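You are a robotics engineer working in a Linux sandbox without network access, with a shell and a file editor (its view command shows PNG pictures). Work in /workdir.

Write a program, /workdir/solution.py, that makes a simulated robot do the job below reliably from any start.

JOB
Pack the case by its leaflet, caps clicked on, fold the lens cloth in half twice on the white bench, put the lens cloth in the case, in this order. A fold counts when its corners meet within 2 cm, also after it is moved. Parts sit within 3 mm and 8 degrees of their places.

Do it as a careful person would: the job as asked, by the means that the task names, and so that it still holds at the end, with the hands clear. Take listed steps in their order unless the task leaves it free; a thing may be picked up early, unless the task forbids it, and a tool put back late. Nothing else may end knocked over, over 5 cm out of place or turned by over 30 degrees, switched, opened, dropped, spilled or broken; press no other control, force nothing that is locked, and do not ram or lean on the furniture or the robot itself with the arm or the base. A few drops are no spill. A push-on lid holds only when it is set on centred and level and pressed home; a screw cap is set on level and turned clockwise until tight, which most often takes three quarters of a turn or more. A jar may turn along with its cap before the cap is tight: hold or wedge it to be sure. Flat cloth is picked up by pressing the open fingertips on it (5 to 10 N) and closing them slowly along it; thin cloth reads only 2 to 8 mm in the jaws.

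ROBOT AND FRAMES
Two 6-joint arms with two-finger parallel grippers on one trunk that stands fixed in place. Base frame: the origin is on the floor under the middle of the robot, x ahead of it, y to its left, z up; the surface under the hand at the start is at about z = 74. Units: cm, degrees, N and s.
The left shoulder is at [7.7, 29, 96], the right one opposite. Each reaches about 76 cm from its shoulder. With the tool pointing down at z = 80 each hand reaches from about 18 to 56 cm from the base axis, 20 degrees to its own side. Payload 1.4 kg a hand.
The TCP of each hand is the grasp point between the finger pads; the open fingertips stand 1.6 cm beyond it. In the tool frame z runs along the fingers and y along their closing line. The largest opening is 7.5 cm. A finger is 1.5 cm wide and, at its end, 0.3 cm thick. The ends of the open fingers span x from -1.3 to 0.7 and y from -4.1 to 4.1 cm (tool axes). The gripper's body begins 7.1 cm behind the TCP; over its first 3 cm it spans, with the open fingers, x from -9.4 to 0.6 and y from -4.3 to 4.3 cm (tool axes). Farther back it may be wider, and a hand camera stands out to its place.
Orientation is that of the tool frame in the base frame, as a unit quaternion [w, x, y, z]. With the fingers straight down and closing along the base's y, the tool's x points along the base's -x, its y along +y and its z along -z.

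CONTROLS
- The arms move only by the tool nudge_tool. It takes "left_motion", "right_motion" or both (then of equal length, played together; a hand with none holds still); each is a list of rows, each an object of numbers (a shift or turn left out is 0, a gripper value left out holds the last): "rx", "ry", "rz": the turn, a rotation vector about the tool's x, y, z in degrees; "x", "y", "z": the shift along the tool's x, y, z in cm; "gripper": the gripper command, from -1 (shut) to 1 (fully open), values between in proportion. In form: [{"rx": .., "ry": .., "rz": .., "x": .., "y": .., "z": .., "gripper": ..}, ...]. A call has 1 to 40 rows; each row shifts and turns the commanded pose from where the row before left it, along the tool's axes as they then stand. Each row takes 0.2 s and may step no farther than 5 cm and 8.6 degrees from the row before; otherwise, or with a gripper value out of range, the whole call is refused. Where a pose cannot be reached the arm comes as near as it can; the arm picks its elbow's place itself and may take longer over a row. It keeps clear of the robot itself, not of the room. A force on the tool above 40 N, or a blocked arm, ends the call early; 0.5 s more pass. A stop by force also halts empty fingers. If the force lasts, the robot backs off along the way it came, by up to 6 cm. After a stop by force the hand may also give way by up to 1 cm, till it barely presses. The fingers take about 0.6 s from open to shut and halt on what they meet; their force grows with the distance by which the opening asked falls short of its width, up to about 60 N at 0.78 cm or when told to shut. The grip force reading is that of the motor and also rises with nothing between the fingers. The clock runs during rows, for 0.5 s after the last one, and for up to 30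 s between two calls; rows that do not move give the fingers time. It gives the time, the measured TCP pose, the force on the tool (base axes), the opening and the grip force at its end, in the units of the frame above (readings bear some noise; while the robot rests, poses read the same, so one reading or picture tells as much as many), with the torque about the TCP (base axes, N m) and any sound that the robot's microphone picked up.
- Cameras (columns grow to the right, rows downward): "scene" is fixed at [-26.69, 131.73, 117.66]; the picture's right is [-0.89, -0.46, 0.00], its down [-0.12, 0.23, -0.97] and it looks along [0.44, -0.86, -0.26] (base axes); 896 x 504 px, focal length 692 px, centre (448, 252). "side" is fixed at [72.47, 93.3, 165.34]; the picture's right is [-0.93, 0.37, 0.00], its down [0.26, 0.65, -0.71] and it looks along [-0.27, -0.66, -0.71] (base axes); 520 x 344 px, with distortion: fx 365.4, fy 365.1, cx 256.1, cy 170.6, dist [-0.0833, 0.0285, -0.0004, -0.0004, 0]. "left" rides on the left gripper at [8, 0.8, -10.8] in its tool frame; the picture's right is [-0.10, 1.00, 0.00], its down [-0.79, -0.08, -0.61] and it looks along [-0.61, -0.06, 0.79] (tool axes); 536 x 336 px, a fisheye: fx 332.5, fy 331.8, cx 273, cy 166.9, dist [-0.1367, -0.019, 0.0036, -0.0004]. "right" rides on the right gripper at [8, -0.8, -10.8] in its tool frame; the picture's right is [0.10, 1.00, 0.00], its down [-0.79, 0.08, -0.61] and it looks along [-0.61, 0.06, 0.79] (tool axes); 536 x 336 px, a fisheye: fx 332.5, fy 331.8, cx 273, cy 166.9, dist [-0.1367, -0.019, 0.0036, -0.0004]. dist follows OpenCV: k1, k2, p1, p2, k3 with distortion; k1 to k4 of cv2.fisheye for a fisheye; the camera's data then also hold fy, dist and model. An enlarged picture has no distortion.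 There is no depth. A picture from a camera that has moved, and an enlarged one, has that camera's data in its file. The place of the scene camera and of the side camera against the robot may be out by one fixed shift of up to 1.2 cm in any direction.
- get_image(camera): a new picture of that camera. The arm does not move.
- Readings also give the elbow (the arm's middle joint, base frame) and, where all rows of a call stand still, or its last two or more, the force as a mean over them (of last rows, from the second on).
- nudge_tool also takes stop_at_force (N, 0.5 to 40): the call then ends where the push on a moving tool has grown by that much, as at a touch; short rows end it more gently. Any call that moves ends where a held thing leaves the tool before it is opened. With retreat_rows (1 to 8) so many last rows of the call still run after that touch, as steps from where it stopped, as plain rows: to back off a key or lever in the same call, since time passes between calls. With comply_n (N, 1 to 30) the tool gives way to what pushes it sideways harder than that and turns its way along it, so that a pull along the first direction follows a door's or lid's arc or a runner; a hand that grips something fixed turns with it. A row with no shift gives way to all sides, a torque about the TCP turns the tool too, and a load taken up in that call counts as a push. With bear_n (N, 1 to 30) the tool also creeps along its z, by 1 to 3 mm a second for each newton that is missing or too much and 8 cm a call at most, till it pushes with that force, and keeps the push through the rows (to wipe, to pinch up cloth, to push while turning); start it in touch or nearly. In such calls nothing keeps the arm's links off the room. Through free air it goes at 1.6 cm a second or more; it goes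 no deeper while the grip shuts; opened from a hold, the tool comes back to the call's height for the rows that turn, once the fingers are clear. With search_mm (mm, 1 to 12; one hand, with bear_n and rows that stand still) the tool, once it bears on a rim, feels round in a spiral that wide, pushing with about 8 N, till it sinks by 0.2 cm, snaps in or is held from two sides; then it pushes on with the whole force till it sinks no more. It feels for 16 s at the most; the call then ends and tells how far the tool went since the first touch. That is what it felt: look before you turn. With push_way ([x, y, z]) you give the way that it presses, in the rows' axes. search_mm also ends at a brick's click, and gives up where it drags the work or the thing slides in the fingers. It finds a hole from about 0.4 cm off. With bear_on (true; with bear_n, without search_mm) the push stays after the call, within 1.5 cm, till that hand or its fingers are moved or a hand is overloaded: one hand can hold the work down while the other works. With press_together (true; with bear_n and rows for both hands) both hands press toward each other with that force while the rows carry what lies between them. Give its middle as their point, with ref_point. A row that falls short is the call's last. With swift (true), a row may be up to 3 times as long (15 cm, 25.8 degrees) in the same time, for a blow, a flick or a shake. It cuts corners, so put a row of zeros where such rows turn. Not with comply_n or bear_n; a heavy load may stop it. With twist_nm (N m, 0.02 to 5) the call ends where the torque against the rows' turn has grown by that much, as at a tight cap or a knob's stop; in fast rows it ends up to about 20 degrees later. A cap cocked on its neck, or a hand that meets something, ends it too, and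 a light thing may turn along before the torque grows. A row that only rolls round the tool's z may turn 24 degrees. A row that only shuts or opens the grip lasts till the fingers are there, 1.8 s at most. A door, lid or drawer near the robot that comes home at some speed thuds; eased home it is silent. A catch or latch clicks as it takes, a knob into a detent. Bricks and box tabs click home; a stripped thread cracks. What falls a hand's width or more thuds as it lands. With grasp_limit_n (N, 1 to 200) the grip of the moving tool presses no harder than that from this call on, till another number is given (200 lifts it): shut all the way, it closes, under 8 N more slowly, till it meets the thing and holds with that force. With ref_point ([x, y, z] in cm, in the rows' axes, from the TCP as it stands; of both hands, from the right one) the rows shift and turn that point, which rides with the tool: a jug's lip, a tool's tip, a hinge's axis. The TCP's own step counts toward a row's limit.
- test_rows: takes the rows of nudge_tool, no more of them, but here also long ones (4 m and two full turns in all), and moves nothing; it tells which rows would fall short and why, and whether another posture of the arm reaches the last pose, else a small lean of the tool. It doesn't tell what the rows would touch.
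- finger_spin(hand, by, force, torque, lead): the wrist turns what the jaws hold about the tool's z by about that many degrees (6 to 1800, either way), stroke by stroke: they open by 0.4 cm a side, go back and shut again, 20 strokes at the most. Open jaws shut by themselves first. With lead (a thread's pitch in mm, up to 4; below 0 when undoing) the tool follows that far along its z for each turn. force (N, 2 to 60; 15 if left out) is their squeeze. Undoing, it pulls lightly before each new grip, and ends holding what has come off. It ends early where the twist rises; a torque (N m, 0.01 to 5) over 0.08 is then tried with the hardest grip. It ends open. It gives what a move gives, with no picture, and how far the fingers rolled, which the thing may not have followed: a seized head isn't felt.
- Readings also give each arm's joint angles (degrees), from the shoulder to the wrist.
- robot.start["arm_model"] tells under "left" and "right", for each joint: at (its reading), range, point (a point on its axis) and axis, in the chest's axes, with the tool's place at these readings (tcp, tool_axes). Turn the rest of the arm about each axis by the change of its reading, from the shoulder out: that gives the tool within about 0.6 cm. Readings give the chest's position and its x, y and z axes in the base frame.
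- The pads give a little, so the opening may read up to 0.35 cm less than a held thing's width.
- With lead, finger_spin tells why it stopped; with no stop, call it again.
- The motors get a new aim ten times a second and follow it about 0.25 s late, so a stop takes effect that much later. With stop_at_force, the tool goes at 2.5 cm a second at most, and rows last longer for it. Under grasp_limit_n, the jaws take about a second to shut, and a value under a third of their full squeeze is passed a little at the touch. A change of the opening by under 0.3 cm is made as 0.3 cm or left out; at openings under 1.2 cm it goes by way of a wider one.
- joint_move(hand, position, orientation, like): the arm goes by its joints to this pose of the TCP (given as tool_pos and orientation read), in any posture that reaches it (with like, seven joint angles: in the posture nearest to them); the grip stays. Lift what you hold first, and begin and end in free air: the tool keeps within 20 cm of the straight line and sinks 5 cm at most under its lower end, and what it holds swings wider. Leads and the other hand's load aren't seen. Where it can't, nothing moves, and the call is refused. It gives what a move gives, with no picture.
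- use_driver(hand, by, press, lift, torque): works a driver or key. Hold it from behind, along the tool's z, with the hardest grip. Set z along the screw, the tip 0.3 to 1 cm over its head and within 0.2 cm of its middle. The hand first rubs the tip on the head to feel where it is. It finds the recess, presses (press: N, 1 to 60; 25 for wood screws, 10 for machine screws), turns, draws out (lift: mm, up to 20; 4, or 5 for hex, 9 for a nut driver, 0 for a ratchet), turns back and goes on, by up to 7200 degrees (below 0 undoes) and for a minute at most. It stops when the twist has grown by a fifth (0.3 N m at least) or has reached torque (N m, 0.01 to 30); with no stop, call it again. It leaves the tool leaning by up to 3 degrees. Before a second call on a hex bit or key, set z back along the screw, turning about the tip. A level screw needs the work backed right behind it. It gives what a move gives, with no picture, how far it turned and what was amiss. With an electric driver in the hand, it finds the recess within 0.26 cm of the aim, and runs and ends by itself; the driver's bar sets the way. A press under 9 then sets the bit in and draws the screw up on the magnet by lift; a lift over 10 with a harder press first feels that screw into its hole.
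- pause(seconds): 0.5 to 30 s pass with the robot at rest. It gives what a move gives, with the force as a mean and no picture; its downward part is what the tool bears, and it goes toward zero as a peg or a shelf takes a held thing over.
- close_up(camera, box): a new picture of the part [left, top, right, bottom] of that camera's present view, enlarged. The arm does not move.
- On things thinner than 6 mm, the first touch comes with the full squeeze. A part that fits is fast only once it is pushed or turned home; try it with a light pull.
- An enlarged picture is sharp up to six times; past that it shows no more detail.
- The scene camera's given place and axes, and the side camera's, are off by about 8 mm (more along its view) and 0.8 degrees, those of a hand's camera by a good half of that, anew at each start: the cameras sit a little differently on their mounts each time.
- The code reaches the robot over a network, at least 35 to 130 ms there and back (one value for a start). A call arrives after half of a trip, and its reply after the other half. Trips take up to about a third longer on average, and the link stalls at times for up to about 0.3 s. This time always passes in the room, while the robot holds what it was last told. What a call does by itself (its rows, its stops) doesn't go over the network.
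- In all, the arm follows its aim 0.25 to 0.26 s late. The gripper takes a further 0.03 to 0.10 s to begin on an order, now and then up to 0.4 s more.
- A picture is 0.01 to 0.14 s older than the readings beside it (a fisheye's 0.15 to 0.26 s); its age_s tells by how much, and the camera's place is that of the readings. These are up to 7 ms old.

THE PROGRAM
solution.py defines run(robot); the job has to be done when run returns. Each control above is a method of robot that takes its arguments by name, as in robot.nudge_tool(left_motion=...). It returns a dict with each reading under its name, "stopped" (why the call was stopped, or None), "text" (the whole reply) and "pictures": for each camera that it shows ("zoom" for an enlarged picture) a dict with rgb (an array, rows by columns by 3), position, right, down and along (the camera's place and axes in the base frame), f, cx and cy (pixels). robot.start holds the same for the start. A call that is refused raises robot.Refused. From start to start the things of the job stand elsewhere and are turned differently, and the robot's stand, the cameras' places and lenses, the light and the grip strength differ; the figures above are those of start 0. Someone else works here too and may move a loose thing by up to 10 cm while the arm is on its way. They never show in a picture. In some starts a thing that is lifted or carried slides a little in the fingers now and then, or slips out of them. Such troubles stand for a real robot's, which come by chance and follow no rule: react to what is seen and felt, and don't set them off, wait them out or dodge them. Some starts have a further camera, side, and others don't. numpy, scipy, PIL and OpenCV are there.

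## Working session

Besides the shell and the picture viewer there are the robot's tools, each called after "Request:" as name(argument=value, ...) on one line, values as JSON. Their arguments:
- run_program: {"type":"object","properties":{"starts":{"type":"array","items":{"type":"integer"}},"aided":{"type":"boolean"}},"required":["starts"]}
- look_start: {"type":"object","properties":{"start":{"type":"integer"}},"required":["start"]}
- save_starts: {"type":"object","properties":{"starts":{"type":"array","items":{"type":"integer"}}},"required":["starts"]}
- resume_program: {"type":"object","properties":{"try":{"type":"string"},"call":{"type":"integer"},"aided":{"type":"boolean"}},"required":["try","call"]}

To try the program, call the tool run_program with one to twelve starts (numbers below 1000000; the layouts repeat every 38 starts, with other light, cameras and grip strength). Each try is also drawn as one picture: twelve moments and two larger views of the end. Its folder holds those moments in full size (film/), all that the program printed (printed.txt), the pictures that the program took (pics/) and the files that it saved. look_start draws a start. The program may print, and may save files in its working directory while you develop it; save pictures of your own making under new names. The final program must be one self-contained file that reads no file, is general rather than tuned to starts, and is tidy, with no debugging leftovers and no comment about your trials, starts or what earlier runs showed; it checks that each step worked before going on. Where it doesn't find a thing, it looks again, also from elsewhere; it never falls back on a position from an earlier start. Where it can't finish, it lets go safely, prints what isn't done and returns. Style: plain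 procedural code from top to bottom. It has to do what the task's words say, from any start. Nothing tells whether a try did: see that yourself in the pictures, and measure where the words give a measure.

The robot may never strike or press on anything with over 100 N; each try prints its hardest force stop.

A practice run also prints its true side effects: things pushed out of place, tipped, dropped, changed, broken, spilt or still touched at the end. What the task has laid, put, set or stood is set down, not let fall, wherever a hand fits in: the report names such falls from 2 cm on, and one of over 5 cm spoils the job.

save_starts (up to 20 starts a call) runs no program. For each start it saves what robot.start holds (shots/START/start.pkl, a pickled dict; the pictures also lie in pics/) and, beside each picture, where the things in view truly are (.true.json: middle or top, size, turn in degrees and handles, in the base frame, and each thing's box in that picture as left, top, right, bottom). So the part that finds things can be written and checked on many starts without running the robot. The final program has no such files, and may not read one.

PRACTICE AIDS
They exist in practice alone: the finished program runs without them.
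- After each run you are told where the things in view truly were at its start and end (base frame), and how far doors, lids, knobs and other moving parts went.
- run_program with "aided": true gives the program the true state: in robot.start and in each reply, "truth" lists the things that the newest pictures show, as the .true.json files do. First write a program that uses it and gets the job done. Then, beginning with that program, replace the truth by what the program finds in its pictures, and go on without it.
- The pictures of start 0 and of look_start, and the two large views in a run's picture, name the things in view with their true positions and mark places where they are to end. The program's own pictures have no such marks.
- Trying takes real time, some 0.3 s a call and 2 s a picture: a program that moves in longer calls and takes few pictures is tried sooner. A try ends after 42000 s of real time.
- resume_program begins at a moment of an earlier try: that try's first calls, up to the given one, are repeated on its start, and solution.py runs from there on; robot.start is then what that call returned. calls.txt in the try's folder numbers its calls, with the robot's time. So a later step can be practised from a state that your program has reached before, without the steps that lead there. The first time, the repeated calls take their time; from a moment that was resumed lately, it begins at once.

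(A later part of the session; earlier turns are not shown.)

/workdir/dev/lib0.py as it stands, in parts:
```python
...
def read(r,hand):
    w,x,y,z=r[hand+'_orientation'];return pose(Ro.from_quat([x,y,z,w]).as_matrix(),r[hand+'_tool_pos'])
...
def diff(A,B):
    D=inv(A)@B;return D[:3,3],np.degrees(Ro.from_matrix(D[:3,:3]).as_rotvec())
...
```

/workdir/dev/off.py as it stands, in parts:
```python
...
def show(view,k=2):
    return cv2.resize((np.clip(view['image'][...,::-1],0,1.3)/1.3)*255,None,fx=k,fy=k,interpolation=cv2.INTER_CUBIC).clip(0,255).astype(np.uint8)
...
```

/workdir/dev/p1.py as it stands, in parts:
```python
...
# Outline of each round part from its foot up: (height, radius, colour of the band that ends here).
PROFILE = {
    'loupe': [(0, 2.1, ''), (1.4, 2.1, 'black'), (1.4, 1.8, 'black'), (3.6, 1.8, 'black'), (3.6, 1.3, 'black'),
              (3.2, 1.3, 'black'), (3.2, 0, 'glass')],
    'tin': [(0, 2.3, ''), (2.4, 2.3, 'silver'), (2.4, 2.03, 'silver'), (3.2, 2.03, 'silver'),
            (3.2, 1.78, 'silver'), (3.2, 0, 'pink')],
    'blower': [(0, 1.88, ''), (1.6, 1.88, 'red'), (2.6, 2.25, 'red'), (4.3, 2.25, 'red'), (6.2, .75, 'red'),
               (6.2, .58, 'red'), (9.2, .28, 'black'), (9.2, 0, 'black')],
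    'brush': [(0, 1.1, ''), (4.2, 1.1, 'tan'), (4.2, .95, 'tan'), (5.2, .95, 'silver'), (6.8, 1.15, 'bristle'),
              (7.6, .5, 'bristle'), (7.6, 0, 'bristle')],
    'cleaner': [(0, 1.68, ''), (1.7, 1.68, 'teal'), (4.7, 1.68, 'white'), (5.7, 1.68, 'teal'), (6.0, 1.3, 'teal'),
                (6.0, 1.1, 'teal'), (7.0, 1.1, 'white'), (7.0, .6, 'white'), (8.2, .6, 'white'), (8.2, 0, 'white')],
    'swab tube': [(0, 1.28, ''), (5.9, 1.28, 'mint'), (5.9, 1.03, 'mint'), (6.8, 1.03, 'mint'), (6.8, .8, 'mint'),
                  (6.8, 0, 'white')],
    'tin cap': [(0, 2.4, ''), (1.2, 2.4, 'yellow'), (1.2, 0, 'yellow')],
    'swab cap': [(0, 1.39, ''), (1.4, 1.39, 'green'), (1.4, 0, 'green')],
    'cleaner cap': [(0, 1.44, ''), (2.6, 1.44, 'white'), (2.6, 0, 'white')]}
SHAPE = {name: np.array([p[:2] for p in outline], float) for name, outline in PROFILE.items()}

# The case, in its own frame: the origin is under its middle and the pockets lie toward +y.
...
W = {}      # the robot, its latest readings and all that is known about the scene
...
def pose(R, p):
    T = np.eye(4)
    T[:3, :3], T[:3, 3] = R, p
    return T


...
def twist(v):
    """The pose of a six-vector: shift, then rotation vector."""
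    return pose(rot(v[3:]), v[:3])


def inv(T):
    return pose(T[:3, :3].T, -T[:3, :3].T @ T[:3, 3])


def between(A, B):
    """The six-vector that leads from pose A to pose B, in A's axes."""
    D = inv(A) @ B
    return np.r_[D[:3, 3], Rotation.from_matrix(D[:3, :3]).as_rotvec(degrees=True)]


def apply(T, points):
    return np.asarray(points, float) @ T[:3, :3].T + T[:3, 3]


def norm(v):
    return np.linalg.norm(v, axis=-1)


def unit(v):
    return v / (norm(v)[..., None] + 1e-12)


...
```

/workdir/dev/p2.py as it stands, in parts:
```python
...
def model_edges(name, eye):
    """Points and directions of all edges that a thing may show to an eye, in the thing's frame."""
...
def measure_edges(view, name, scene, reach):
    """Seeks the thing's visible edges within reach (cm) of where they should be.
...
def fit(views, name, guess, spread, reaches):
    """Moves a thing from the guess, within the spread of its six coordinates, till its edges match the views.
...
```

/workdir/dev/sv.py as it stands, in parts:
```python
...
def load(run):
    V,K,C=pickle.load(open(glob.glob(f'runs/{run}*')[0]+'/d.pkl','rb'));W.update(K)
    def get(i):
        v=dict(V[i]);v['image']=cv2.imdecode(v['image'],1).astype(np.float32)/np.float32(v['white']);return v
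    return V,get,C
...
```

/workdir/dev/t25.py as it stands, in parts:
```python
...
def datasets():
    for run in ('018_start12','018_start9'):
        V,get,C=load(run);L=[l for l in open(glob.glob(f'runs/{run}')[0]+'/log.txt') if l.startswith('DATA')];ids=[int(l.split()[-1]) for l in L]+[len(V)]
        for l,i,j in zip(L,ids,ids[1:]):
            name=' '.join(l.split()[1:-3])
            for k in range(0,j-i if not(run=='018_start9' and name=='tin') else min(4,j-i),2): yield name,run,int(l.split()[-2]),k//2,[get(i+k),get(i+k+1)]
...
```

```bash
cd /workdir/dev; cat sv.py off.py t25.py mock.py lay.py; ls ../runs; ls ../shots/0 ../shots/0/pics; python3 -c "
import json;d=json.load(open('../shots/0/pics/000_scene.true.json'));print(json.dumps(d)[:5000])"
```

```text
"""python3 dev/sv.py RUN id id ... : views with the scene as believed then"""
import sys;sys.path.insert(0,'dev')
exec(open('dev/off.py').read())
def load(run):
    V,K,C=pickle.load(open(glob.glob(f'runs/{run}*')[0]+'/d.pkl','rb'));W.update(K)
    def get(i):
        v=dict(V[i]);v['image']=cv2.imdecode(v['image'],1).astype(np.float32)/np.float32(v['white']);return v
    return V,get,C
if __name__=='__main__':
    V,get,C=load(sys.argv[1]);ims=[]
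    for a in sys.argv[2:]:
        v=get(int(a.rstrip('p')));im=show(v,1) if a[-1]=='p' else overlay(v,v['scene'],1)
        ims.append(cv2.resize(im,None,fx=336/im.shape[0],fy=336/im.shape[0],interpolation=cv2.INTER_AREA))
    rows=[[]]
    for im in ims:
        if sum(i.shape[1] for i in rows[-1])+im.shape[1]>1760: rows.append([])
        rows[-1].append(im)
    w=max(sum(i.shape[1] for i in r) for r in rows)
    cv2.imwrite('v/a.png',np.vstack([np.pad(np.hstack(r),((0,0),(0,w-sum(i.shape[1] for i in r)),(0,0))) for r in rows]))
import pickle,sys,glob,time
exec(open('/workdir/dev/p1.py').read()+open('/workdir/dev/p2.py').read().replace('    return miss / scale,','    W["dbg"]=(keep,pixels,across,scale)\n    return miss / scale,'))
from mont import mont
np.set_printoptions(precision=2,suppress=True,linewidth=180)
NAMES={'polish tin':'tin','eye loupe':'loupe','lens brush':'brush','dust blower':'blower','swab tube':'swab tube','lens cleaner':'cleaner','cleaner cap':'cleaner cap','swab cap':'swab cap','polish cap':'tin cap','blue case':'case'}
def scene_of(tr): return {NAMES[t['name']]:shift(t['centre'][0],t['centre'][1],74) for t in tr if t['name'] in NAMES}
def reset(): W.update(drift={h:np.zeros(3) for h in SIDE},offset={h:np.zeros(6) for h in SIDE},mount={h:np.eye(4) for h in SIDE},scene={})
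def show(view,k=2):
    return cv2.resize((np.clip(view['image'][...,::-1],0,1.3)/1.3)*255,None,fx=k,fy=k,interpolation=cv2.INTER_CUBIC).clip(0,255).astype(np.uint8)
def render(view,scene):
    h,w=view['image'].shape[:2];U=np.mgrid[:h,:w][::-1].reshape(2,-1).T.astype(float)
    i,c=expect(view,U,scene);c[i==-2]=(0,0,0);return i.reshape(h,w),c.reshape(h,w,3).astype(np.float32)
def overlay(view,scene,k=2):
    im=show(view,k)
    for n,T in scene.items():
        E=model_edges(n,apply(inv(T),view['camera'][:3,3]));U=project(view,apply(T,E[:,:3]))
        a=unit(project(view,apply(T,E[:,:3]+.01*E[:,3:]))-U)[:,::-1]*[1,-1]
        i,c=expect(view,np.vstack([U-.15*a,U+.15*a]),scene);c=c.reshape(2,-1,3);i=i.reshape(2,-1)
        for u in U[(norm(c[0]-c[1])>.1)&(i>-2).all(0)]:
            im[int((u[1]+.5)*k),int((u[0]+.5)*k)]=(255,0,255)
    return im
exec(open('/workdir/dev/p3.py').read()+open('/workdir/dev/p4.py').read())
def unpack(v):
    v=dict(v);v['steer']=steering(v['hand'],v['q']);v['image']=v['image'].astype(np.float32)/np.float32(v['white']);return v
import sys;sys.path.insert(0,'dev')
exec(open('dev/sv.py').read().split('if __name__')[0])
def datasets():
    for run in ('018_start12','018_start9'):
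        V,get,C=load(run);L=[l for l in open(glob.glob(f'runs/{run}')[0]+'/log.txt') if l.startswith('DATA')];ids=[int(l.split()[-1]) for l in L]+[len(V)]
        for l,i,j in zip(L,ids,ids[1:]):
            name=' '.join(l.split()[1:-3])
            for k in range(0,j-i if not(run=='018_start9' and name=='tin') else min(4,j-i),2): yield name,run,int(l.split()[-2]),k//2,[get(i+k),get(i+k+1)]
if __name__=='__main__':
  rng=np.random.default_rng(0);R={}
  for name,run,pitch,k,vs in datasets():
    if k>1 or name not in sys.argv[1:] and sys.argv[1:]: continue
    W['scene']=dict(vs[0]['scene']);g=W['scene'][name];res=[]
    for t in range(5):
        T,sh,n,_=fit(vs,name,g@shift(*rng.normal(0,.3,2),0) if t else g,[.8,.8,.15,.001,.001,.001],(.8,.5,.3,.15,.1));res.append(np.r_[(T-g)[:3,3],sh])
    res=np.array(res);R.setdefault(name,[]).append(f"{np.median(res[:,3]):.2f}/{norm(res[:,:3]-np.median(res[:,:3],0)).max():.2f}/{np.median(res[:,2]):+.2f}")
  for n,r in R.items(): print(n,' '.join(r))
"""kinematic stand-in for the robot, to catch crashes offline: python3 mock.py layout [file]"""
import sys,os,pickle,time,numpy as np,cv2
os.chdir('/workdir');sys.path.insert(0,'dev')
from lay import truth
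M={};exec(open('dev/p1.py').read()+open('dev/p2.py').read(),M);globals().update({k:v for k,v in M.items() if k[0]!='_'})
NAMES={'polish tin':'tin','eye loupe':'loupe','lens brush':'brush','dust blower':'blower','swab tube':'swab tube','lens cleaner':'cleaner','cleaner cap':'cleaner cap','swab cap':'swab cap','polish cap':'tin cap','blue case':'case'}
class Robot:
    class Refused(Exception): pass
    def __init__(s,lay):
        s.T=truth(lay);s.scene={NAMES[n]:shift(t['centre'][0],t['centre'][1],74) for n,t in s.T.items() if n in NAMES}
        s.cmd={h:tool([30.6,12.9*SIDE[h],95.9]) for h in SIDE};s.q={h:joints_for(h,s.cmd[h]) for h in SIDE};s.w={h:7.5 for h in SIDE};s.t=0;s.held={};s.n=0
        s.start=s.reply();s.start['truth']=list(s.T.values())
    def reply(s,text=''):
        r={'stopped':None,'text':text,'time_s':s.t}
        for h in SIDE:
            T=forward(h,s.q[h]);r.update({h+'_tool_pos':T[:3,3],h+'_orientation':np.roll(Rotation.from_matrix(T[:3,:3]).as_quat(),1),h+'_width':s.w[h],h+'_joint angles':np.insert(s.q[h],2,0),h+'_wrist_force':np.zeros(3),h+'_gripper_force':0,h+'_moment':np.zeros(3)})
        return r
    def floor(s,n,P):
        c=apply(inv(s.scene['case']),P[:3,3])
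        if n+' cap' not in SHAPE and n not in POCKET:
            b={'tin cap':'tin','swab cap':'swab tube','cleaner cap':'cleaner'}[n]
            if norm(s.scene[b][:2,3]-P[:2,3])<1: return s.scene[b][2,3]+{'tin':2.4,'swab tube':5.9,'cleaner':6.0}[b]
        if (abs(c[:2])<CASE_HALF).all(): return 74+(CASE_FLOOR if n in POCKET and norm(c[:2]-POCKET[n][:2])<.3 else FOAM_TOP)
        return 74
    def step(s,h,g=None):
        q=joints_for(h,s.cmd[h])
        if not np.isfinite(q).all(): print('MOCK unreachable',h,s.cmd[h][:3,3]);return
        d=np.array([.15,.9,.3,.45,.45,.4]);q=q-[0,-.15,0,0,0,0];s.q[h]=np.clip(np.clip(s.q[h],q-d,q+d),*LIMITS.T);T=forward(h,s.q[h])
        if h in s.held:
            n,G=s.held[h];P=T@G;f=s.floor(n,P)
            if P[2,3]<f:
                T=shift(0,0,f-P[2,3])@T;s.q[h]=joints_for(h,T)
            s.scene[n]=T@G
        if g is not None:
            w=(g+1)*3.75;s.w[h]=w
            for n in SHAPE:
                p=apply(inv(s.scene[n]),apply(T,[0,0,.8]));R=SHAPE[n][:,1].max()
                if norm(p[:2])<1.2 and -.3<p[2]<SHAPE[n][:,0].max()+.3 and (h not in s.held or s.held[h][0]==n):
                    if w<2*R:
                        s.w[h]=2*R-.1
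                        if h not in s.held: G=inv(T)@s.scene[n];G[1,3]=0;s.held[h]=(n,G)
                    elif h in s.held: del s.held[h];P=s.scene[n];s.scene[n]=shift(P[0,3],P[1,3],s.floor(n,P))
    def nudge_tool(s,left_motion=None,right_motion=None,**k):
        s.n+=1
        for h,rows in (('left',left_motion),('right',right_motion)):
            assert rows is None or 0<len(rows)<=40
            for r in rows or []:
                v=np.array([r.get(a,0) for a in ('x','y','z','rx','ry','rz')]);assert norm(v[:3])<=5 and norm(v[3:])<=8.6,v
                s.cmd[h]=s.cmd[h]@twist(v);s.step(h,r.get('gripper'));s.t+=.2
        s.t+=.6;return s.reply('click' if any('cap' in n and s.scene[n][2,3]<s.floor(n,s.scene[n])+.02 and s.scene[n][2,3]>76 for n,_ in s.held.values()) else '')
    def pause(s,seconds): s.t+=seconds;return s.reply()
    def joint_move(s,hand,position,orientation):
        s.cmd[hand]=pose(Rotation.from_quat(np.roll(orientation,-1)).as_matrix(),position);s.step(hand);s.t+=1;return s.reply()
    def cam(s,h):
        z=unit(np.array([-.61,-.06*SIDE[h],.79]));x=unit(np.cross([-.79,-.08*SIDE[h],-.61],z));T=forward(h,s.q[h])
        return {'tool':T,'camera':T@pose(np.array([x,np.cross(z,x),z]).T,[8,.8*SIDE[h],-10.8]),'opening':s.w[h],'f':np.array([332.5,332.5]),'centre':np.array([273,167.]),'dist':np.array([-.1367,-.019,.0036,-.0004]),'image':np.zeros((336,536,3))}
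    def draw(s,v):
        v['hulls']=[ConvexHull([[x,k*(v['opening']/2+y),z] for z,xs,ys in ((1.55,(.65,-.8),(0,.3)),(-7.1,(.7,-9.4),(0,2.2))) for x in xs for y in ys]).equations for k in (1,-1)]
        h,w=v['image'].shape[:2];U=np.mgrid[:h,:w][::-1].reshape(2,-1).T.astype(float);i,c=expect(v,U,s.scene)
        d=rays(v,U);o=v['camera'][:3,3];P=o+d*((74-o[2])/d[:,2:]);C=np.array(s.T['lens cloth']['corners'])[:,:2]
        ins=np.array([np.cross(C[j]-C[j-1],P[:,:2]-C[j-1]) for j in range(4)]);c[(i==-1)&((ins>0).all(0)|(ins<0).all(0))]=COLOUR['cloth']
        c[(i==-1)&(P[:,0]<s.scene['case'][0,3]-31)]=(.3,.6,.8);c[i==-2]=.22
        T=v['camera'];p={'rgb':cv2.GaussianBlur((c.reshape(h,w,3)*170+np.random.randn(h,w,3)*3).clip(0,255),(0,0),.7).astype(np.uint8),'position':T[:3,3],'right':T[:3,0],'down':T[:3,1],'along':T[:3,2],'f':v['f'][0],'cx':v['centre'][0],'cy':v['centre'][1]}
        if v['dist'] is not None: p.update(model='fisheye',dist=v['dist'],fy=v['f'][1])
        return p
    def get_image(s,camera): return {'pictures':{camera:s.draw(s.cam(camera))} if camera in SIDE else {},'truth':list(s.T.values())}
    def close_up(s,camera,box):
        v=s.cam(camera);assert 0<=box[0]<box[2]<=536 and 0<=box[1]<box[3]<=336,box
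        z=rays(v,np.array([(box[0]+box[2])/2,(box[1]+box[3])/2]));x=unit(np.cross(v['camera'][:3,1],z));v['camera'][:3,:3]=np.array([x,np.cross(z,x),z]).T
        v.update(dist=None,f=np.full(2,332.*300/(box[2]-box[0])),centre=np.full(2,150.),image=np.zeros((300,300,3)));return {'pictures':{'zoom':s.draw(v)}}
if __name__=='__main__':
    import warnings;warnings.simplefilter('ignore',DeprecationWarning)
    src=open('solution.py').read();os.makedirs('/tmp/mock',exist_ok=True)
    for lay in sys.argv[1:]:
        os.chdir('/workdir');R=Robot(int(lay));os.chdir('/tmp/mock');G={};exec(compile(src,'/workdir/solution.py','exec'),G);t0=time.time();G['run'](R)
        print('MOCK',lay,'done',R.n,'calls',round(R.t),'s sim',round(time.time()-t0),'s real')
import json,glob,pickle,cv2,numpy as np
from mont import mont
def truth(s):
    T={}
    for c in ['scene','right','left','side']:
        try:
            for t in json.load(open(f'shots/{s}/pics/000_{c}.true.json'))['things']: T[t['name']]=t
        except Exception as e: pass
    return T
COL={'polish tin':(180,180,255),'eye loupe':(0,0,0),'lens brush':(30,80,140),'dust blower':(0,0,220),'swab tube':(140,220,140),'lens cleaner':(200,180,0),'cleaner cap':(150,150,150),'swab cap':(0,150,0),'polish cap':(0,200,240)}
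if __name__=='__main__':
    ims=[]
    for s in range(38):
        T=truth(s)
        im=np.full((240,390,3),255,np.uint8)
        P=lambda x,y:(int(195-y*3),int(260-x*3))
        for n,t in T.items():
            if n in COL: cv2.circle(im,P(*t['centre'][:2]),int(t['size'][0]*1.5),COL[n],-1)
        c=T['blue case']['centre'];cv2.rectangle(im,P(c[0]-9.7,c[1]-16.1),P(c[0]+9.7,c[1]+16.1),(200,0,0),1)
        cv2.polylines(im,[np.array([P(*p[:2]) for p in T['lens cloth']['corners']])],True,(0,180,220),1)
        c=T['white bench']['top'];cv2.rectangle(im,P(c[0]-34,c[1]-59.5),P(c[0]+34,c[1]+59.5),(100,100,100),1)
        if 'leaflet' in T:
            c=T['leaflet']['centre'];cv2.rectangle(im,P(c[0]-9.6,c[1]-21),P(c[0]+9.6,c[1]+21),(100,0,100),1)
        for y in (29,-29): cv2.circle(im,P(7.7,y),4,(0,0,0),-1)
        cv2.rectangle(im,(0,0),(389,239),(0,0,0),1)
        ims.append(im)
        print(s,T['blue case']['centre'],T['blue case']['yaw'],T['white bench']['top'],T['white bench']['yaw'],T.get('leaflet',{}).get('centre'),T.get('leaflet',{}).get('yaw'),len(T),[n for n in COL if n not in T])
    mont(ims,5,'v/lay.png')
003_start4
004_start4
005_start12
006_start4
007_start4
008_start2
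008_start21
008_start3
008_start4
009_start35
009_start4
010_start3
010_start4
011_start1
011_start18
011_start28
011_start30
011_start31
011_start6
012_start28
013_start6
014_start1
014_start18
014_start30
014_start31
014_start53
014_start6
014_start66
014_start70
015_start1
015_start18
015_start70
016_start18
017_start12
017_start4
018_start12
018_start9
../shots/0:
pics
start.pkl

../shots/0/pics:
000_left.json
000_left.png
000_left.true.json
000_right.json
000_right.png
000_right.true.json
000_scene.json
000_scene.png
000_scene.true.json
000_side.json
000_side.png
000_side.true.json
{"time_s": 0.0, "things": [{"name": "polish tin", "centre": [50.0, -36.8, 75.6], "size": [4.6, 4.6, 3.2], "yaw": -76.0, "tilt": 0, "foot_top_z": [74.0, 77.2], "box": [464, 218, 479, 233]}, {"name": "eye loupe", "centre": [42.6, -5.4, 75.8], "size": [4.2, 4.2, 3.6], "yaw": 135.0, "tilt": 0, "foot_top_z": [74.0, 77.6], "box": [435, 245, 453, 265]}, {"name": "lens brush", "centre": [50.4, 5.6, 77.8], "size": [2.3, 2.3, 7.6], "yaw": 85.0, "tilt": 0, "foot_top_z": [74.0, 81.6], "box": [383, 236, 395, 271]}, {"name": "dust blower", "centre": [42.1, -26.5, 78.6], "size": [4.5, 4.5, 9.2], "yaw": -91.0, "tilt": 0, "foot_top_z": [74.0, 83.2], "box": [474, 207, 492, 244]}, {"name": "swab tube", "centre": [42.6, -18.0, 77.5], "size": [2.6, 2.6, 6.9], "yaw": 134.0, "tilt": 0, "foot_top_z": [74.0, 80.9], "box": [462, 222, 473, 251]}, {"name": "lens cleaner", "centre": [36.1, -23.1, 78.1], "size": [3.4, 3.4, 8.2], "yaw": 18.0, "tilt": 0, "foot_top_z": [74.0, 82.2], "box": [493, 215, 507, 250]}, {"name": "cleaner cap", "centre": [33.7, 13.6, 75.3], "size": [2.9, 2.9, 2.6], "yaw": 55.0, "tilt": 0, "foot_top_z": [74.0, 76.6], "box": [433, 278, 447, 293]}, {"name": "swab cap", "centre": [43.3, 4.5, 74.7], "size":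 [2.8, 2.8, 1.4], "yaw": -6.0, "tilt": 0, "foot_top_z": [74.0, 75.4], "box": [414, 266, 427, 275]}, {"name": "polish cap", "centre": [34.0, -12.3, 74.6], "size": [4.8, 4.8, 1.2], "yaw": -91.0, "tilt": 0, "foot_top_z": [74.0, 75.2], "box": [480, 253, 501, 263]}, {"name": "lens cloth", "centre": [58.3, 26.6, 74.0], "corners": [[74.1, 14.9, 74.1], [69.6, 42.7, 74.1], [41.6, 38.7, 74.1], [46.1, 10.9, 74.1]], "top_z": 74.2, "own_corners": [[41.6, 38.7, 74.1], [46.1, 10.9, 74.1], [74.1, 14.9, 74.1], [69.6, 42.7, 74.1]], "lies_open": 1.0, "box": [198, 267, 393, 325]}, {"name": "white bench", "top": [64.0, 3.5, 74.0], "size": [119.0, 68.0], "yaw": -90.0}, {"name": "case", "top": [58.0, -20.9, 74.5], "size": [18.4, 18.4], "yaw": -90.0}, {"name": "blue case", "centre": [58.0, -14.5, 75.2], "size": [32.2, 19.4, 2.4], "yaw": -90.0, "tilt": 0, "foot_top_z": [74.0, 76.4], "box": [336, 221, 462, 267]}]}
```

View /workdir/start0/pics/000_side.png

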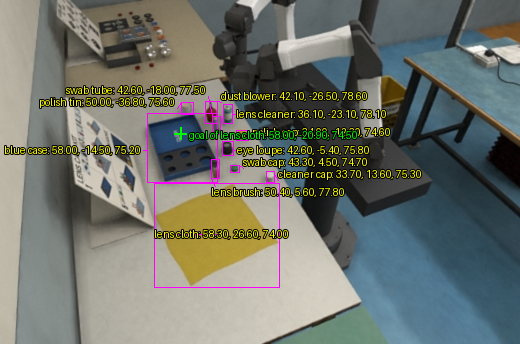

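```bash
cd /workdir; cat > dev/t26.py <<'E'
exec(open('/workdir/dev/t25.py').read().split('if __name__==\'__main__\':\n  rng')[0])
ims=[]
for name,run,pitch,k,vs in datasets():
    if run=='018_start12' and pitch==38 and k==1:
        ims.append(show(vs[1],1));print(name,vs[1]['f'],vs[1]['centre'])
while len(ims)%3: ims.append(ims[0]*0)
cv2.imwrite('v/a.png',np.vstack([np.hstack(ims[i:i+3]) for i in range(0,len(ims),3)]))
E
python3 dev/t26.py; grep -h DATA runs/018_start*/log.txt
```

```text
loupe [722.8 722.8] [255.7 451.6]
tin [764.6 764.6] [249.2 471.2]
blower [381.8 381.8] [258.4 270. ]
brush [407.2 407.2] [274.9 284. ]
cleaner [397.1 397.1] [278.4 278.3]
swab tube [479.1 479.1] [277.6 325.7]
tin cap [1056.6 1056.6] [252.5 492.5]
swab cap [1034.6 1034.6] [254.7 483.1]
cleaner cap [842. 842.] [247.9 489.5]
DATA loupe right 5 15
DATA loupe right 38 23
DATA tin right 5 31
DATA tin right 38 33
DATA blower right 5 41
DATA blower right 38 49
DATA brush left 5 57
DATA brush left 38 65
DATA cleaner left 5 73
DATA cleaner left 38 81
DATA swab tube left 5 89
DATA swab tube left 38 97
DATA tin cap right 5 105
DATA tin cap right 38 113
DATA swab cap right 5 121
DATA swab cap right 38 129
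DATA cleaner cap right 5 137
DATA cleaner cap right 38 145
DATA loupe right 5 15
DATA loupe right 38 23
DATA tin right 5 31
DATA tin right 38 33
DATA blower right 5 41
DATA blower right 38 49
DATA brush right 5 57
DATA brush right 38 65
DATA cleaner right 5 73
DATA cleaner right 38 81
DATA swab tube right 5 89
DATA swab tube right 38 97
DATA tin cap right 5 105
DATA tin cap right 38 113
DATA swab cap right 5 121
DATA swab cap right 38 129
DATA cleaner cap right 5 137
DATA cleaner cap right 38 145
```

View /workdir/v/a.png

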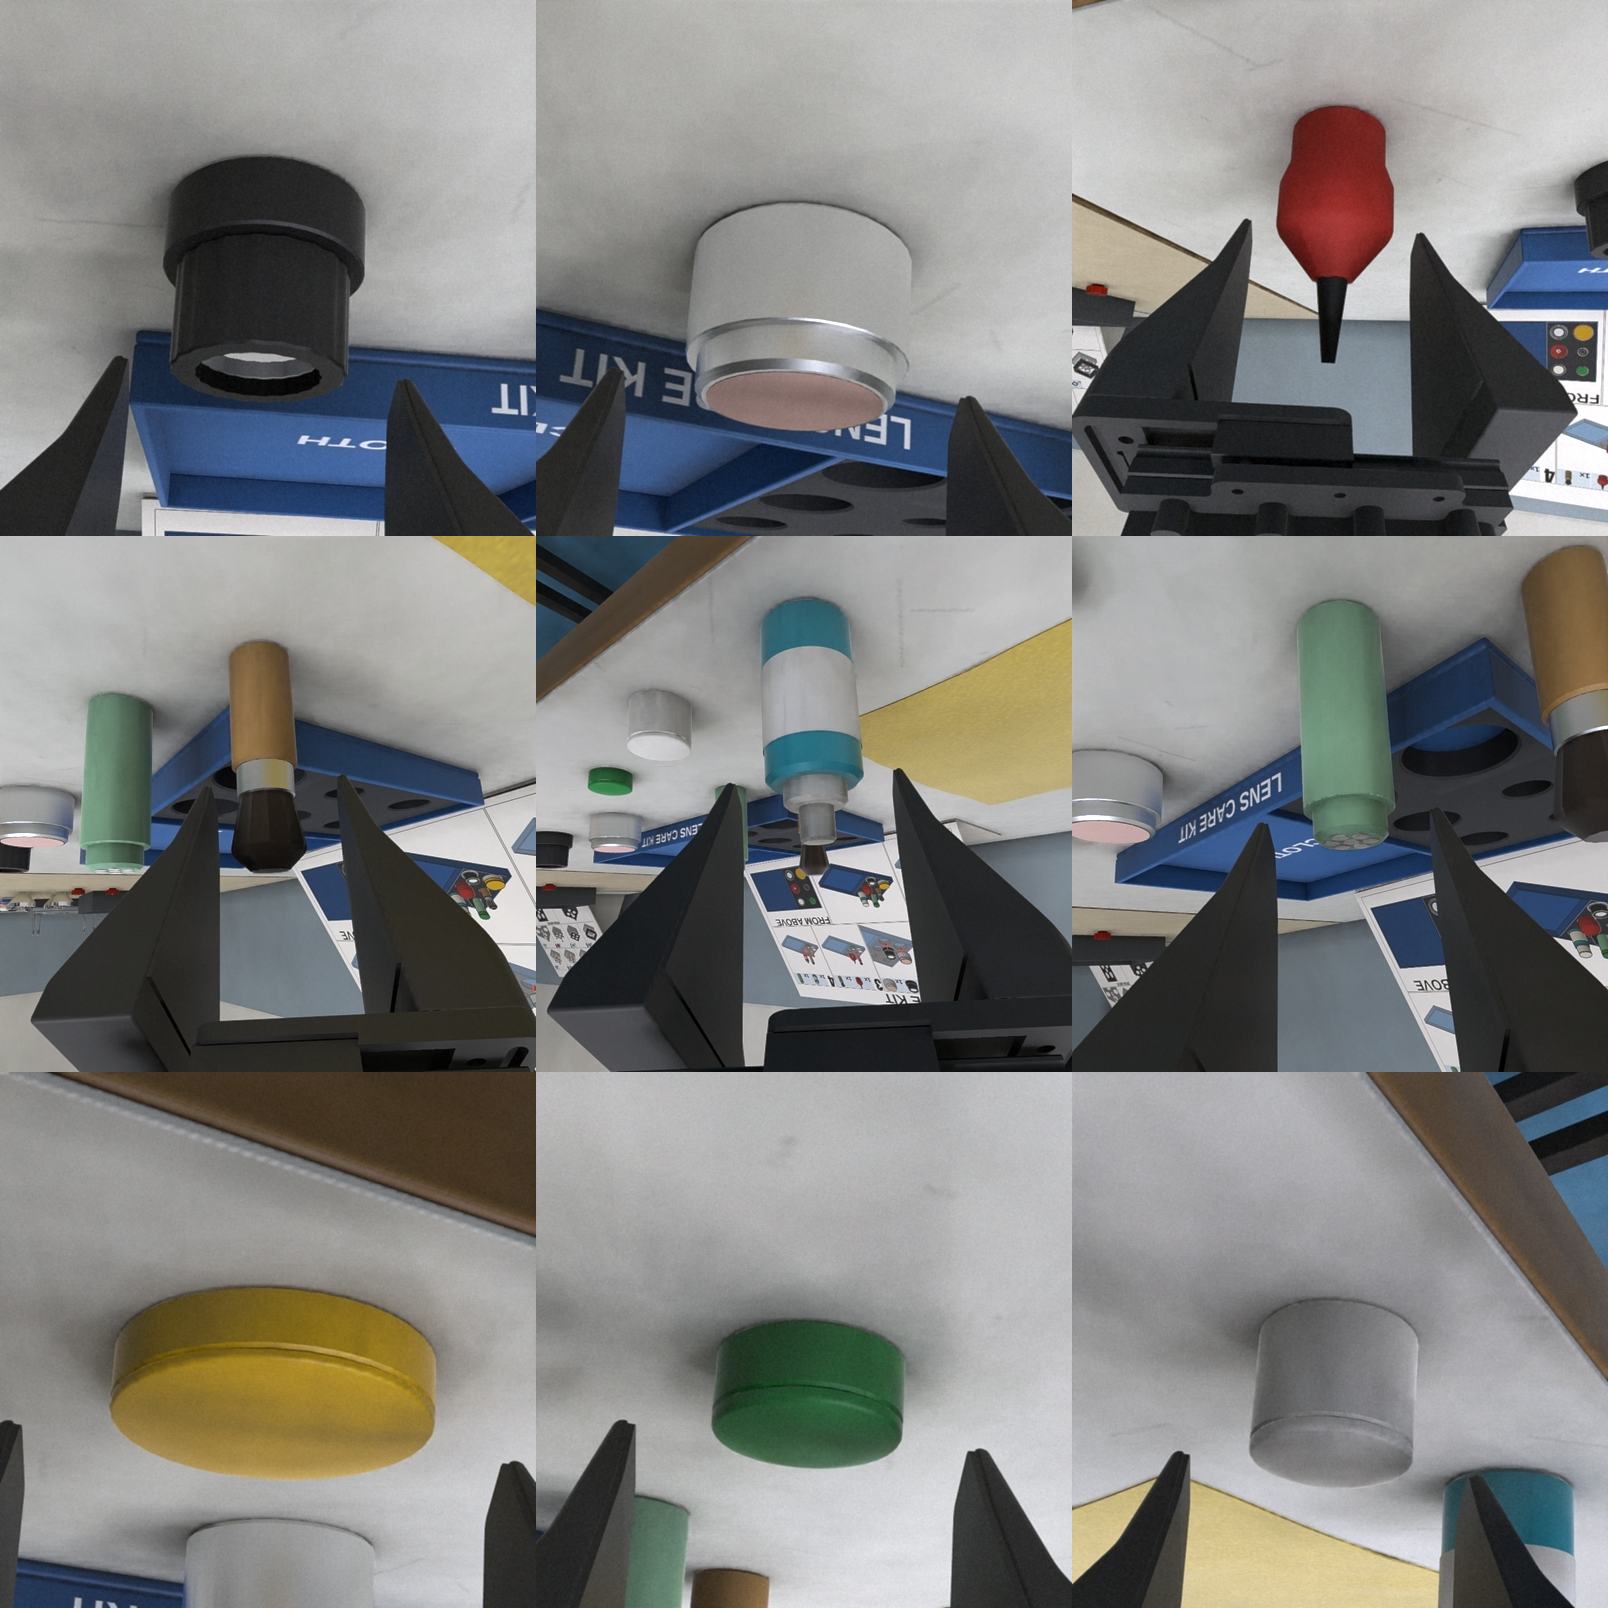

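```bash
cd /workdir; cat > dev/t27.py <<'E'
exec(open('/workdir/dev/t25.py').read().split('if __name__==\'__main__\':\n  rng')[0])
DEF={
'loupe':(dict(R=2.1,h=1.3,r=1.8,H=3.6,i=1.3,g=3.2,c=.06,d=.06),"[(0,R-c,''),(c,R,'black'),(h,R,'black'),(h,r,'black'),(H-d,r,'black'),(H,r-d,'black'),(H,i,'black'),(g,i,'black'),(g,0,'glass')]",'R','H',2.1,3.6),
'tin':(dict(R=2.3,h=2.35,r=2.03,H=3.2,i=1.78,c=.06,d=.2),"[(0,R-c,''),(c,R,'silver'),(h,R,'silver'),(h,r,'silver'),(H-d,r,'silver'),(H,i,'silver'),(H,0,'pink')]",'R','H',2.3,3.2),
'blower':(dict(r=1.88,a=1.6,b=2.6,R=2.25,e=4.3,f=6.2,s=.75,t=.58,H=9.2,u=.28,c=.08),"[(0,r-c,''),(c,r,'red'),(a,r,'red'),(b,R,'red'),(e,R,'red'),(f,s,'red'),(f,t,'red'),(H,u,'black'),(H,0,'black')]",'R','H',2.25,9.2),
'brush':(dict(r=1.1,a=4.2,s=.95,b=5.2,e=6.8,R=1.15,H=7.6,u=.5,c=.08),"[(0,r-c,''),(c,r,'tan'),(a,r,'tan'),(a,s,'tan'),(b,s,'silver'),(e,R,'bristle'),(H,u,'bristle'),(H,0,'bristle')]",'R','H',1.15,7.6),
'cleaner':(dict(R=1.68,a=1.7,b=4.7,e=5.7,f=6.0,s=1.3,r=1.1,g=7.0,u=.6,H=8.2,c=.08),"[(0,R-c,''),(c,R,'teal'),(a,R,'teal'),(b,R,'white'),(e,R,'teal'),(f,s,'teal'),(f,r,'teal'),(g,r,'white'),(g,u,'white'),(H,u,'white'),(H,0,'white')]",'R','H',1.69,8.2),
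'swab tube':(dict(R=1.28,h=5.9,r=1.03,H=6.8,i=.8,c=.08,d=.2),"[(0,R-c,''),(c,R,'mint'),(h,R,'mint'),(h,r,'mint'),(H-d,r,'mint'),(H,i,'mint'),(H,0,'white')]",'R','H',1.3,6.85),
'tin cap':(dict(R=2.38,H=1.2,c=.04,d=.08),"[(0,R-c,''),(c,R,'yellow'),(H-d,R,'yellow'),(H,R-d,'yellow'),(H,0,'yellow')]",'R','H',2.4,1.2),
'swab cap':(dict(R=1.38,H=1.4,c=.04,d=.08),"[(0,R-c,''),(c,R,'green'),(H-d,R,'green'),(H,R-d,'green'),(H,0,'green')]",'R','H',1.4,1.4),
'cleaner cap':(dict(R=1.44,H=2.6,c=.04,d=.08),"[(0,R-c,''),(c,R,'white'),(H-d,R,'white'),(H,R-d,'white'),(H,0,'white')]",'R','H',1.45,2.6)}
def setp(name,p):
    PROFILE[name]=eval(DEF[name][1],dict(p));SHAPE[name]=np.array([q[:2] for q in PROFILE[name]],float);return SHAPE[name]
D=[d for d in datasets()]
for name in sys.argv[1:] or DEF:
    p0,expr,Rk,Hk,Rt,Ht=DEF[name];keys=list(p0);p=dict(p0);setp(name,p);S=[]
    for n,run,pitch,k,vs in D:
        if n!=name: continue
        W['scene']=dict(vs[0]['scene']);g=W['scene'][name]
        T,sh,c,_=fit(vs,name,g,[.8,.8,.3,.001,.001,.001] if k<2 else [.4,.4,.4,2,4,.001],(.8,.5,.3,.15,.1))
        if sh>.6: S.append([vs,T,g,k,run,pitch,dict(W['scene'])])
    K=len(keys)
    for it in range(8):
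        base=setp(name,p).copy();dS=[]
        for k in keys: dS.append((setp(name,{**p,k:p[k]+.001})-base)/.001)
        setp(name,p);dS=np.array(dS)
        N=K+6*len(S);A=np.zeros((N,N));b=np.zeros(N);allm=[]
        for j,(vs,T,g,k,run,pitch,sc) in enumerate(S):
            ix=np.r_[np.arange(K),K+6*j+np.arange(6)]
            for v in vs[1:]:
                m,ch,seen=measure_edges(v,name,{**sc,name:T},.1)
                if not len(m): continue
                P=model_edges(name,apply(inv(T),v['camera'][:3,3]))[W['dbg'][0],:3];zr=np.c_[P[:,2],norm(P[:,:2])]
                st=np.diff(base,axis=0);t=np.clip(((zr[:,None]-base[:-1])*st).sum(-1)/(st*st).sum(-1),0,1);bi=norm(zr[:,None]-base[:-1]-t[...,None]*st).argmin(1);t=t[np.arange(len(t)),bi][:,None]
                d=dS[:,bi]*(1-t)+dS[:,bi+1]*t
                Jp=(d[...,0]*ch[:,2]+d[...,1]*(unit(P[:,:2])*ch[:,:2]).sum(1)).T
                J=np.c_[Jp,ch];w=seen/(1+(m/.04)**2)**2/.02**2/8;allm.append(m[seen])
                A[np.ix_(ix,ix)]+=J.T@(J*w[:,None]);b[ix]+=J.T@(w*m)
            d=between(pose(np.eye(3),[*g[:2,3],74]) if k<2 else g,T);s=np.array([9,9,.2,.4,.4,.01] if k<2 else [1,1,1,1,3,.01])**-2.
            A[ix[K:],ix[K:]]+=s;b[ix[K:]]-=s*d
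        for i,k in enumerate(keys):
            m,s=(Rt,.012) if k==Rk else (Ht,.025) if k==Hk else (p0[k],.05 if k in 'cd' else .15)
            A[i,i]+=s**-2;b[i]-=(p[k]-m)/s**2
        x=np.linalg.solve(A,b)
        for i,k in enumerate(keys): p[k]=max(p[k]+x[i],.02)
        for j,s in enumerate(S): s[1]=s[1]@twist(x[K+6*j:K+6*j+6])
    m=np.concatenate(allm);sd=np.sqrt(np.diag(np.linalg.inv(A)))
    print(name,len(S),'med|m|',np.median(abs(m)).round(3),' '.join(f'{k}={p[k]:.3f}±{s:.3f}' for k,s in zip(keys,sd)))
    print('   z',[round(s[1][2,3]-74,2) for s in S if s[3]<2]);setp(name,{k:round(v,2) for k,v in p.items()});print('   ',[(round(float(a),2),round(float(b),2),c) for a,b,c in PROFILE[name]])
E
time python3 dev/t27.py 2>&1 | sed 's/np.float64//g'
```

```text
loupe 16 med|m| 0.009 R=2.092±0.008 h=1.426±0.017 r=1.776±0.007 H=3.591±0.017 i=1.283±0.006 g=3.200±0.017 c=0.020±0.020 d=0.032±0.006
   z [(-0.03), (-0.02), (-0.21), (-0.22), (0.0), (0.02), (-0.11), (-0.18)]
    [(0.0, 2.07, ''), (0.02, 2.09, 'black'), (1.43, 2.09, 'black'), (1.43, 1.78, 'black'), (3.56, 1.78, 'black'), (3.59, 1.75, 'black'), (3.59, 1.28, 'black'), (3.2, 1.28, 'black'), (3.2, 0.0, 'glass')]
tin 8 med|m| 0.008 R=2.297±0.009 h=2.369±0.016 r=2.042±0.009 H=3.199±0.016 i=1.809±0.008 c=0.097±0.019 d=0.170±0.007
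   z [(0.04), (-0.11), (-0.15), (0.06), (0.02), (-0.07)]
    [(0.0, 2.2, ''), (0.1, 2.3, 'silver'), (2.37, 2.3, 'silver'), (2.37, 2.04, 'silver'), (3.03, 2.04, 'silver'), (3.2, 1.81, 'silver'), (3.2, 0.0, 'pink')]
blower 16 med|m| 0.011 r=1.889±0.008 a=1.604±0.054 b=2.602±0.035 R=2.242±0.008 e=4.314±0.023 f=6.205±0.022 s=0.796±0.006 t=0.574±0.004 H=9.195±0.021 u=0.239±0.005 c=0.107±0.031
   z [(0.01), (0.06), (-0.15), (-0.13), (-0.03), (0.0), (-0.05), (-0.22)]
    [(0.0, 1.78, ''), (0.11, 1.89, 'red'), (1.6, 1.89, 'red'), (2.6, 2.24, 'red'), (4.31, 2.24, 'red'), (6.2, 0.8, 'red'), (6.2, 0.57, 'red'), (9.2, 0.24, 'black'), (9.2, 0.0, 'black')]
brush 16 med|m| 0.011 r=1.072±0.005 a=4.231±0.025 s=0.944±0.006 b=5.266±0.024 e=6.890±0.024 R=1.164±0.007 H=7.592±0.021 u=0.626±0.017 c=0.076±0.035
   z [(0.08), (0.06), (-0.1), (-0.14), (0.13), (0.05), (-0.01), (-0.08)]
    [(0.0, 0.99, ''), (0.08, 1.07, 'tan'), (4.23, 1.07, 'tan'), (4.23, 0.94, 'tan'), (5.27, 0.94, 'silver'), (6.89, 1.16, 'bristle'), (7.59, 0.63, 'bristle'), (7.59, 0.0, 'bristle')]
cleaner 16 med|m| 0.014 R=1.712±0.006 a=1.841±0.025 b=4.852±0.021 e=5.880±0.021 f=6.076±0.021 s=1.498±0.007 r=1.098±0.005 g=7.077±0.021 u=0.599±0.005 H=8.188±0.021 c=0.058±0.030
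   z [(0.13), (0.11), (0.0), (0.03), (0.17), (0.1), (0.07), (0.01)]
    [(0.0, 1.65, ''), (0.06, 1.71, 'teal'), (1.84, 1.71, 'teal'), (4.85, 1.71, 'white'), (5.88, 1.71, 'teal'), (6.08, 1.5, 'teal'), (6.08, 1.1, 'teal'), (7.08, 1.1, 'white'), (7.08, 0.6, 'white'), (8.19, 0.6, 'white'), (8.19, 0.0, 'white')]
swab tube 16 med|m| 0.013 R=1.284±0.006 h=5.945±0.022 r=1.059±0.006 H=6.886±0.021 i=0.774±0.007 c=0.020±0.035 d=0.188±0.008
   z [(0.1), (0.12), (0.08), (0.0), (0.1), (0.1), (0.04), (0.04)]
    [(0.0, 1.26, ''), (0.02, 1.28, 'mint'), (5.95, 1.28, 'mint'), (5.95, 1.06, 'mint'), (6.7, 1.06, 'mint'), (6.89, 0.77, 'mint'), (6.89, 0.0, 'white')]
tin cap 16 med|m| 0.012 R=2.398±0.010 H=1.110±0.015 c=0.112±0.018 d=0.027±0.003
   z [(-0.08), (-0.04), (-0.02), (-0.2), (-0.07), (-0.09), (-0.17), (-0.16)]
    [(0.0, 2.29, ''), (0.11, 2.4, 'yellow'), (1.08, 2.4, 'yellow'), (1.11, 2.37, 'yellow'), (1.11, 0.0, 'yellow')]
swab cap 16 med|m| 0.008 R=1.393±0.007 H=1.329±0.018 c=0.061±0.020 d=0.101±0.017
   z [(-0.04), (-0.06), (-0.15), (-0.17), (-0.12), (-0.1), (-0.21), (-0.2)]
    [(0.0, 1.33, ''), (0.06, 1.39, 'green'), (1.23, 1.39, 'green'), (1.33, 1.29, 'green'), (1.33, 0.0, 'green')]
cleaner cap 16 med|m| 0.009 R=1.459±0.007 H=2.532±0.018 c=0.162±0.022 d=0.030±0.005
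   z [(0.03), (0.04), (-0.09), (-0.22), (-0.08), (-0.12), (-0.18), (-0.27)]
    [(0.0, 1.3, ''), (0.16, 1.46, 'white'), (2.5, 1.46, 'white'), (2.53, 1.43, 'white'), (2.53, 0.0, 'white')]
real	0m20.359s
user	0m20.564s
sys	0m0.539s
```

```bash
cd /workdir; head -40 runs/017_start4/log.txt; grep -v '^   fit\|settle' runs/018_start9/log.txt | head -30; python3 - <<'E'
import re
s=open('dev/p1.py').read()
a=s.index('PROFILE = {');b=s.index('SHAPE = {')
s=s[:a]+'''PROFILE = {
    'loupe': [(0, 2.1, ''), (1.42, 2.1, 'black'), (1.42, 1.78, 'black'), (3.59, 1.78, 'black'), (3.59, 1.28, 'black'),
              (3.2, 1.28, 'black'), (3.2, 0, 'glass')],
    'tin': [(0, 2.21, ''), (.09, 2.3, 'silver'), (2.37, 2.3, 'silver'), (2.37, 2.04, 'silver'), (3.03, 2.04, 'silver'),
            (3.2, 1.81, 'silver'), (3.2, 0, 'pink')],
    'blower': [(0, 1.8, ''), (.1, 1.89, 'red'), (1.6, 1.89, 'red'), (2.6, 2.24, 'red'), (4.3, 2.24, 'red'),
               (6.2, .8, 'red'), (6.2, .57, 'red'), (9.2, .24, 'black'), (9.2, 0, 'black')],
    'brush': [(0, 1, ''), (.08, 1.07, 'tan'), (4.22, 1.07, 'tan'), (4.22, .94, 'tan'), (5.26, .94, 'silver'),
              (6.88, 1.16, 'bristle'), (7.58, .63, 'bristle'), (7.58, 0, 'bristle')],
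    'cleaner': [(0, 1.64, ''), (.06, 1.7, 'teal'), (1.82, 1.7, 'teal'), (4.82, 1.7, 'white'), (5.84, 1.7, 'teal'),
                (6.04, 1.49, 'teal'), (6.04, 1.09, 'teal'), (7.04, 1.09, 'white'), (7.04, .6, 'white'),
                (8.15, .6, 'white'), (8.15, 0, 'white')],
    'swab tube': [(0, 1.28, ''), (5.92, 1.28, 'mint'), (5.92, 1.05, 'mint'), (6.67, 1.05, 'mint'), (6.86, .78, 'mint'),
                  (6.86, 0, 'white')],
    'tin cap': [(0, 2.31, ''), (.09, 2.4, 'yellow'), (1.05, 2.4, 'yellow'), (1.14, 2.31, 'yellow'), (1.14, 0, 'yellow')],
    'swab cap': [(0, 1.33, ''), (.06, 1.39, 'green'), (1.24, 1.39, 'green'), (1.34, 1.29, 'green'), (1.34, 0, 'green')],
    'cleaner cap': [(0, 1.35, ''), (.1, 1.45, 'white'), (2.46, 1.45, 'white'), (2.54, 1.37, 'white'), (2.54, 0, 'white')]}
'''+s[b:]
open('dev/p1.py','w').write(s)
E
python3 dev/t25.py
```

```text
   ! 3 None left joints allow a turn about the tool's z of: [120.0, -130.0]
   ! 4 None right joints allow a turn about the tool's z of: [100.0, -140.0]
   ! 6 None right joints allow a turn about the tool's z of: [130.0, -110.0]
   ! 8 None right joints allow a turn about the tool's z of: [140.0, -100.0]
   ! 10 None right joints allow a turn about the tool's z of: [70.0, -170.0]
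   ! 12 None right joints allow a turn about the tool's z of: [110.0, -130.0]
   ! 14 None right joints allow a turn about the tool's z of: [130.0, -110.0]
   ! 16 None right joints allow a turn about the tool's z of: [170.0, -70.0]
   ! 18 None right joints allow a turn about the tool's z of: [230.0, -10.0]
   ! 20 None right joints allow a turn about the tool's z of: [130.0, -110.0]
   ! 21 None left joints allow a turn about the tool's z of: [140.0, -100.0]
   ! 23 None left joints allow a turn about the tool's z of: [90.0, -150.0]
   ! 25 None left joints allow a turn about the tool's z of: [160.0, -80.0]
   ! 27 None left joints allow a turn about the tool's z of: [140.0, -100.0]
   ! 29 None left joints allow a turn about the tool's z of: [170.0, -60.0]
   ! 31 None left joints allow a turn about the tool's z of: [110.0, -130.0]
   ! 33 None left joints allow a turn about the tool's z of: [50.0, -190.0]
34 60.6 PLAN loupe left pitch 35.0 z 3.8 -60.0 -50.0 
   ! 35 None left joints allow a turn about the tool's z of: [120.0, -120.0]
   fit v15 loupe 0.80 503 [ 0.01 -0.12  0.09 -0.    0.    0.  ] pick
   ! 38 None left joints allow a turn about the tool's z of: [120.0, -120.0]
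   ! 39 None left joints allow a turn about the tool's z of: [120.0, -120.0]
   settle True 1 [ 0.01 -0.23  0.27  0.08 -0.25  0.32]
   fit v17 loupe 0.81 504 [ 0.01  0.    0.09 -0.    0.    0.  ] pick
   ! 42 None left joints allow a turn about the tool's z of: [120.0, -120.0]
   ! 43 None left joints allow a turn about the tool's z of: [120.0, -120.0]
   ! 44 None left joints allow a turn about the tool's z of: [110.0, -120.0]
   ! 45 None left joints allow a turn about the tool's z of: [120.0, -120.0]
   settle True 3 [-0.11 -0.03  0.03  0.43 -0.04  0.48]
   ! 46 None left joints allow a turn about the tool's z of: [120.0, -120.0]
   ! 47 None left joints allow a turn about the tool's z of: [110.0, -120.0]
   fit v19 loupe 0.79 425 [-0.29  0.05 -0.29 -0.6  -0.42 -0.  ] see_held
   fit v19 case 0.85 370 [ 0.01  0.19 -0.11 -0.66  0.06  0.15] see_held
   rise 2.55 w 3.52 17.2
   ! 50 None left joints allow a turn about the tool's z of: [110.0, -120.0]
   settle True 1 [ 0.05 -0.01 -0.09  0.23  0.52  0.9 ]
   ! 51 None left joints allow a turn about the tool's z of: [110.0, -120.0]
   ! 52 None left joints allow a turn about the tool's z of: [110.0, -120.0]
   ! 53 None left joints allow a turn about the tool's z of: [110.0, -120.0]
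   settle True 2 [-0.01 -0.05 -0.    0.03 -0.17  0.  ]
DATA loupe right 5 15
   width 3.5
DATA loupe right 38 23
   width 3.45
DATA tin right 5 31
DATA tin right 38 33
   ! 80 stopped in row 1 (right hand): the held thing left the tool; the commanded pose is now the measured one stopped in row 1 (right hand): the held thing left the tool; the commanded pose is now the measured one
   width 0.0
DATA blower right 5 41
   width 3.9
DATA blower right 38 49
   width 3.98
DATA brush right 5 57
   width 2.1
DATA brush right 38 65
   width 2.1
DATA cleaner right 5 73
   width 3.3
DATA cleaner right 38 81
   width 3.3
DATA swab tube right 5 89
   width 2.5
DATA swab tube right 38 97
   width 2.5
DATA tin cap right 5 105
   width 4.7
DATA tin cap right 38 113
   width 4.7
DATA swab cap right 5 121
   width 2.73
loupe 0.90/0.00/-0.12 0.97/0.00/+0.06 0.92/0.00/-0.27 0.95/0.00/+0.02 0.95/0.55/-0.08 0.98/0.00/+0.07 0.93/0.01/-0.16 0.93/0.00/-0.08
tin 0.85/0.00/-0.03 0.82/0.01/-0.16 0.92/0.00/-0.22 0.89/0.00/-0.02 0.92/0.00/-0.01 0.96/0.00/-0.35
blower 0.92/0.00/-0.04 0.95/0.00/+0.13 0.95/0.00/-0.19 0.94/0.00/+0.04 0.93/0.00/-0.08 0.99/0.00/+0.11 0.93/0.00/-0.07 0.84/0.00/-0.15
brush 0.98/0.00/+0.13 0.93/0.00/-0.04 0.80/0.01/-0.12 0.92/0.00/-0.00 0.97/0.00/+0.09 0.88/0.00/-0.03 0.91/0.00/-0.01 0.88/0.00/-0.06
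cleaner 0.89/0.00/+0.15 0.89/0.00/+0.27 0.82/0.01/+0.04 0.90/0.00/-0.15 0.88/0.00/+0.15 0.88/0.00/+0.21 0.79/0.00/+0.11 0.83/0.02/-0.22
swab tube 0.92/0.00/+0.17 0.97/0.00/+0.24 0.95/0.00/+0.11 0.96/0.00/+0.01 0.92/0.00/+0.17 0.93/0.00/+0.21 0.94/0.00/+0.09 0.99/0.00/+0.09
tin cap 0.98/0.01/+0.03 0.91/0.01/+0.23 1.00/0.02/-0.00 0.91/0.00/-0.18 0.97/0.01/+0.02 0.94/0.38/+0.20 0.89/0.00/-0.22 0.94/0.00/+0.26
swab cap 0.97/0.00/-0.07 0.95/0.01/+0.00 0.98/0.07/-0.23 0.97/0.00/+0.08 0.97/0.00/-0.12 0.97/0.00/+0.10 0.98/0.01/-0.27 0.98/0.01/+0.08
cleaner cap 0.97/0.00/+0.10 0.96/0.00/+0.20 0.87/0.01/-0.09 0.81/0.03/-0.02 0.98/0.00/+0.08 0.92/0.00/+0.19 0.93/0.00/-0.20 0.96/0.01/+0.08
```

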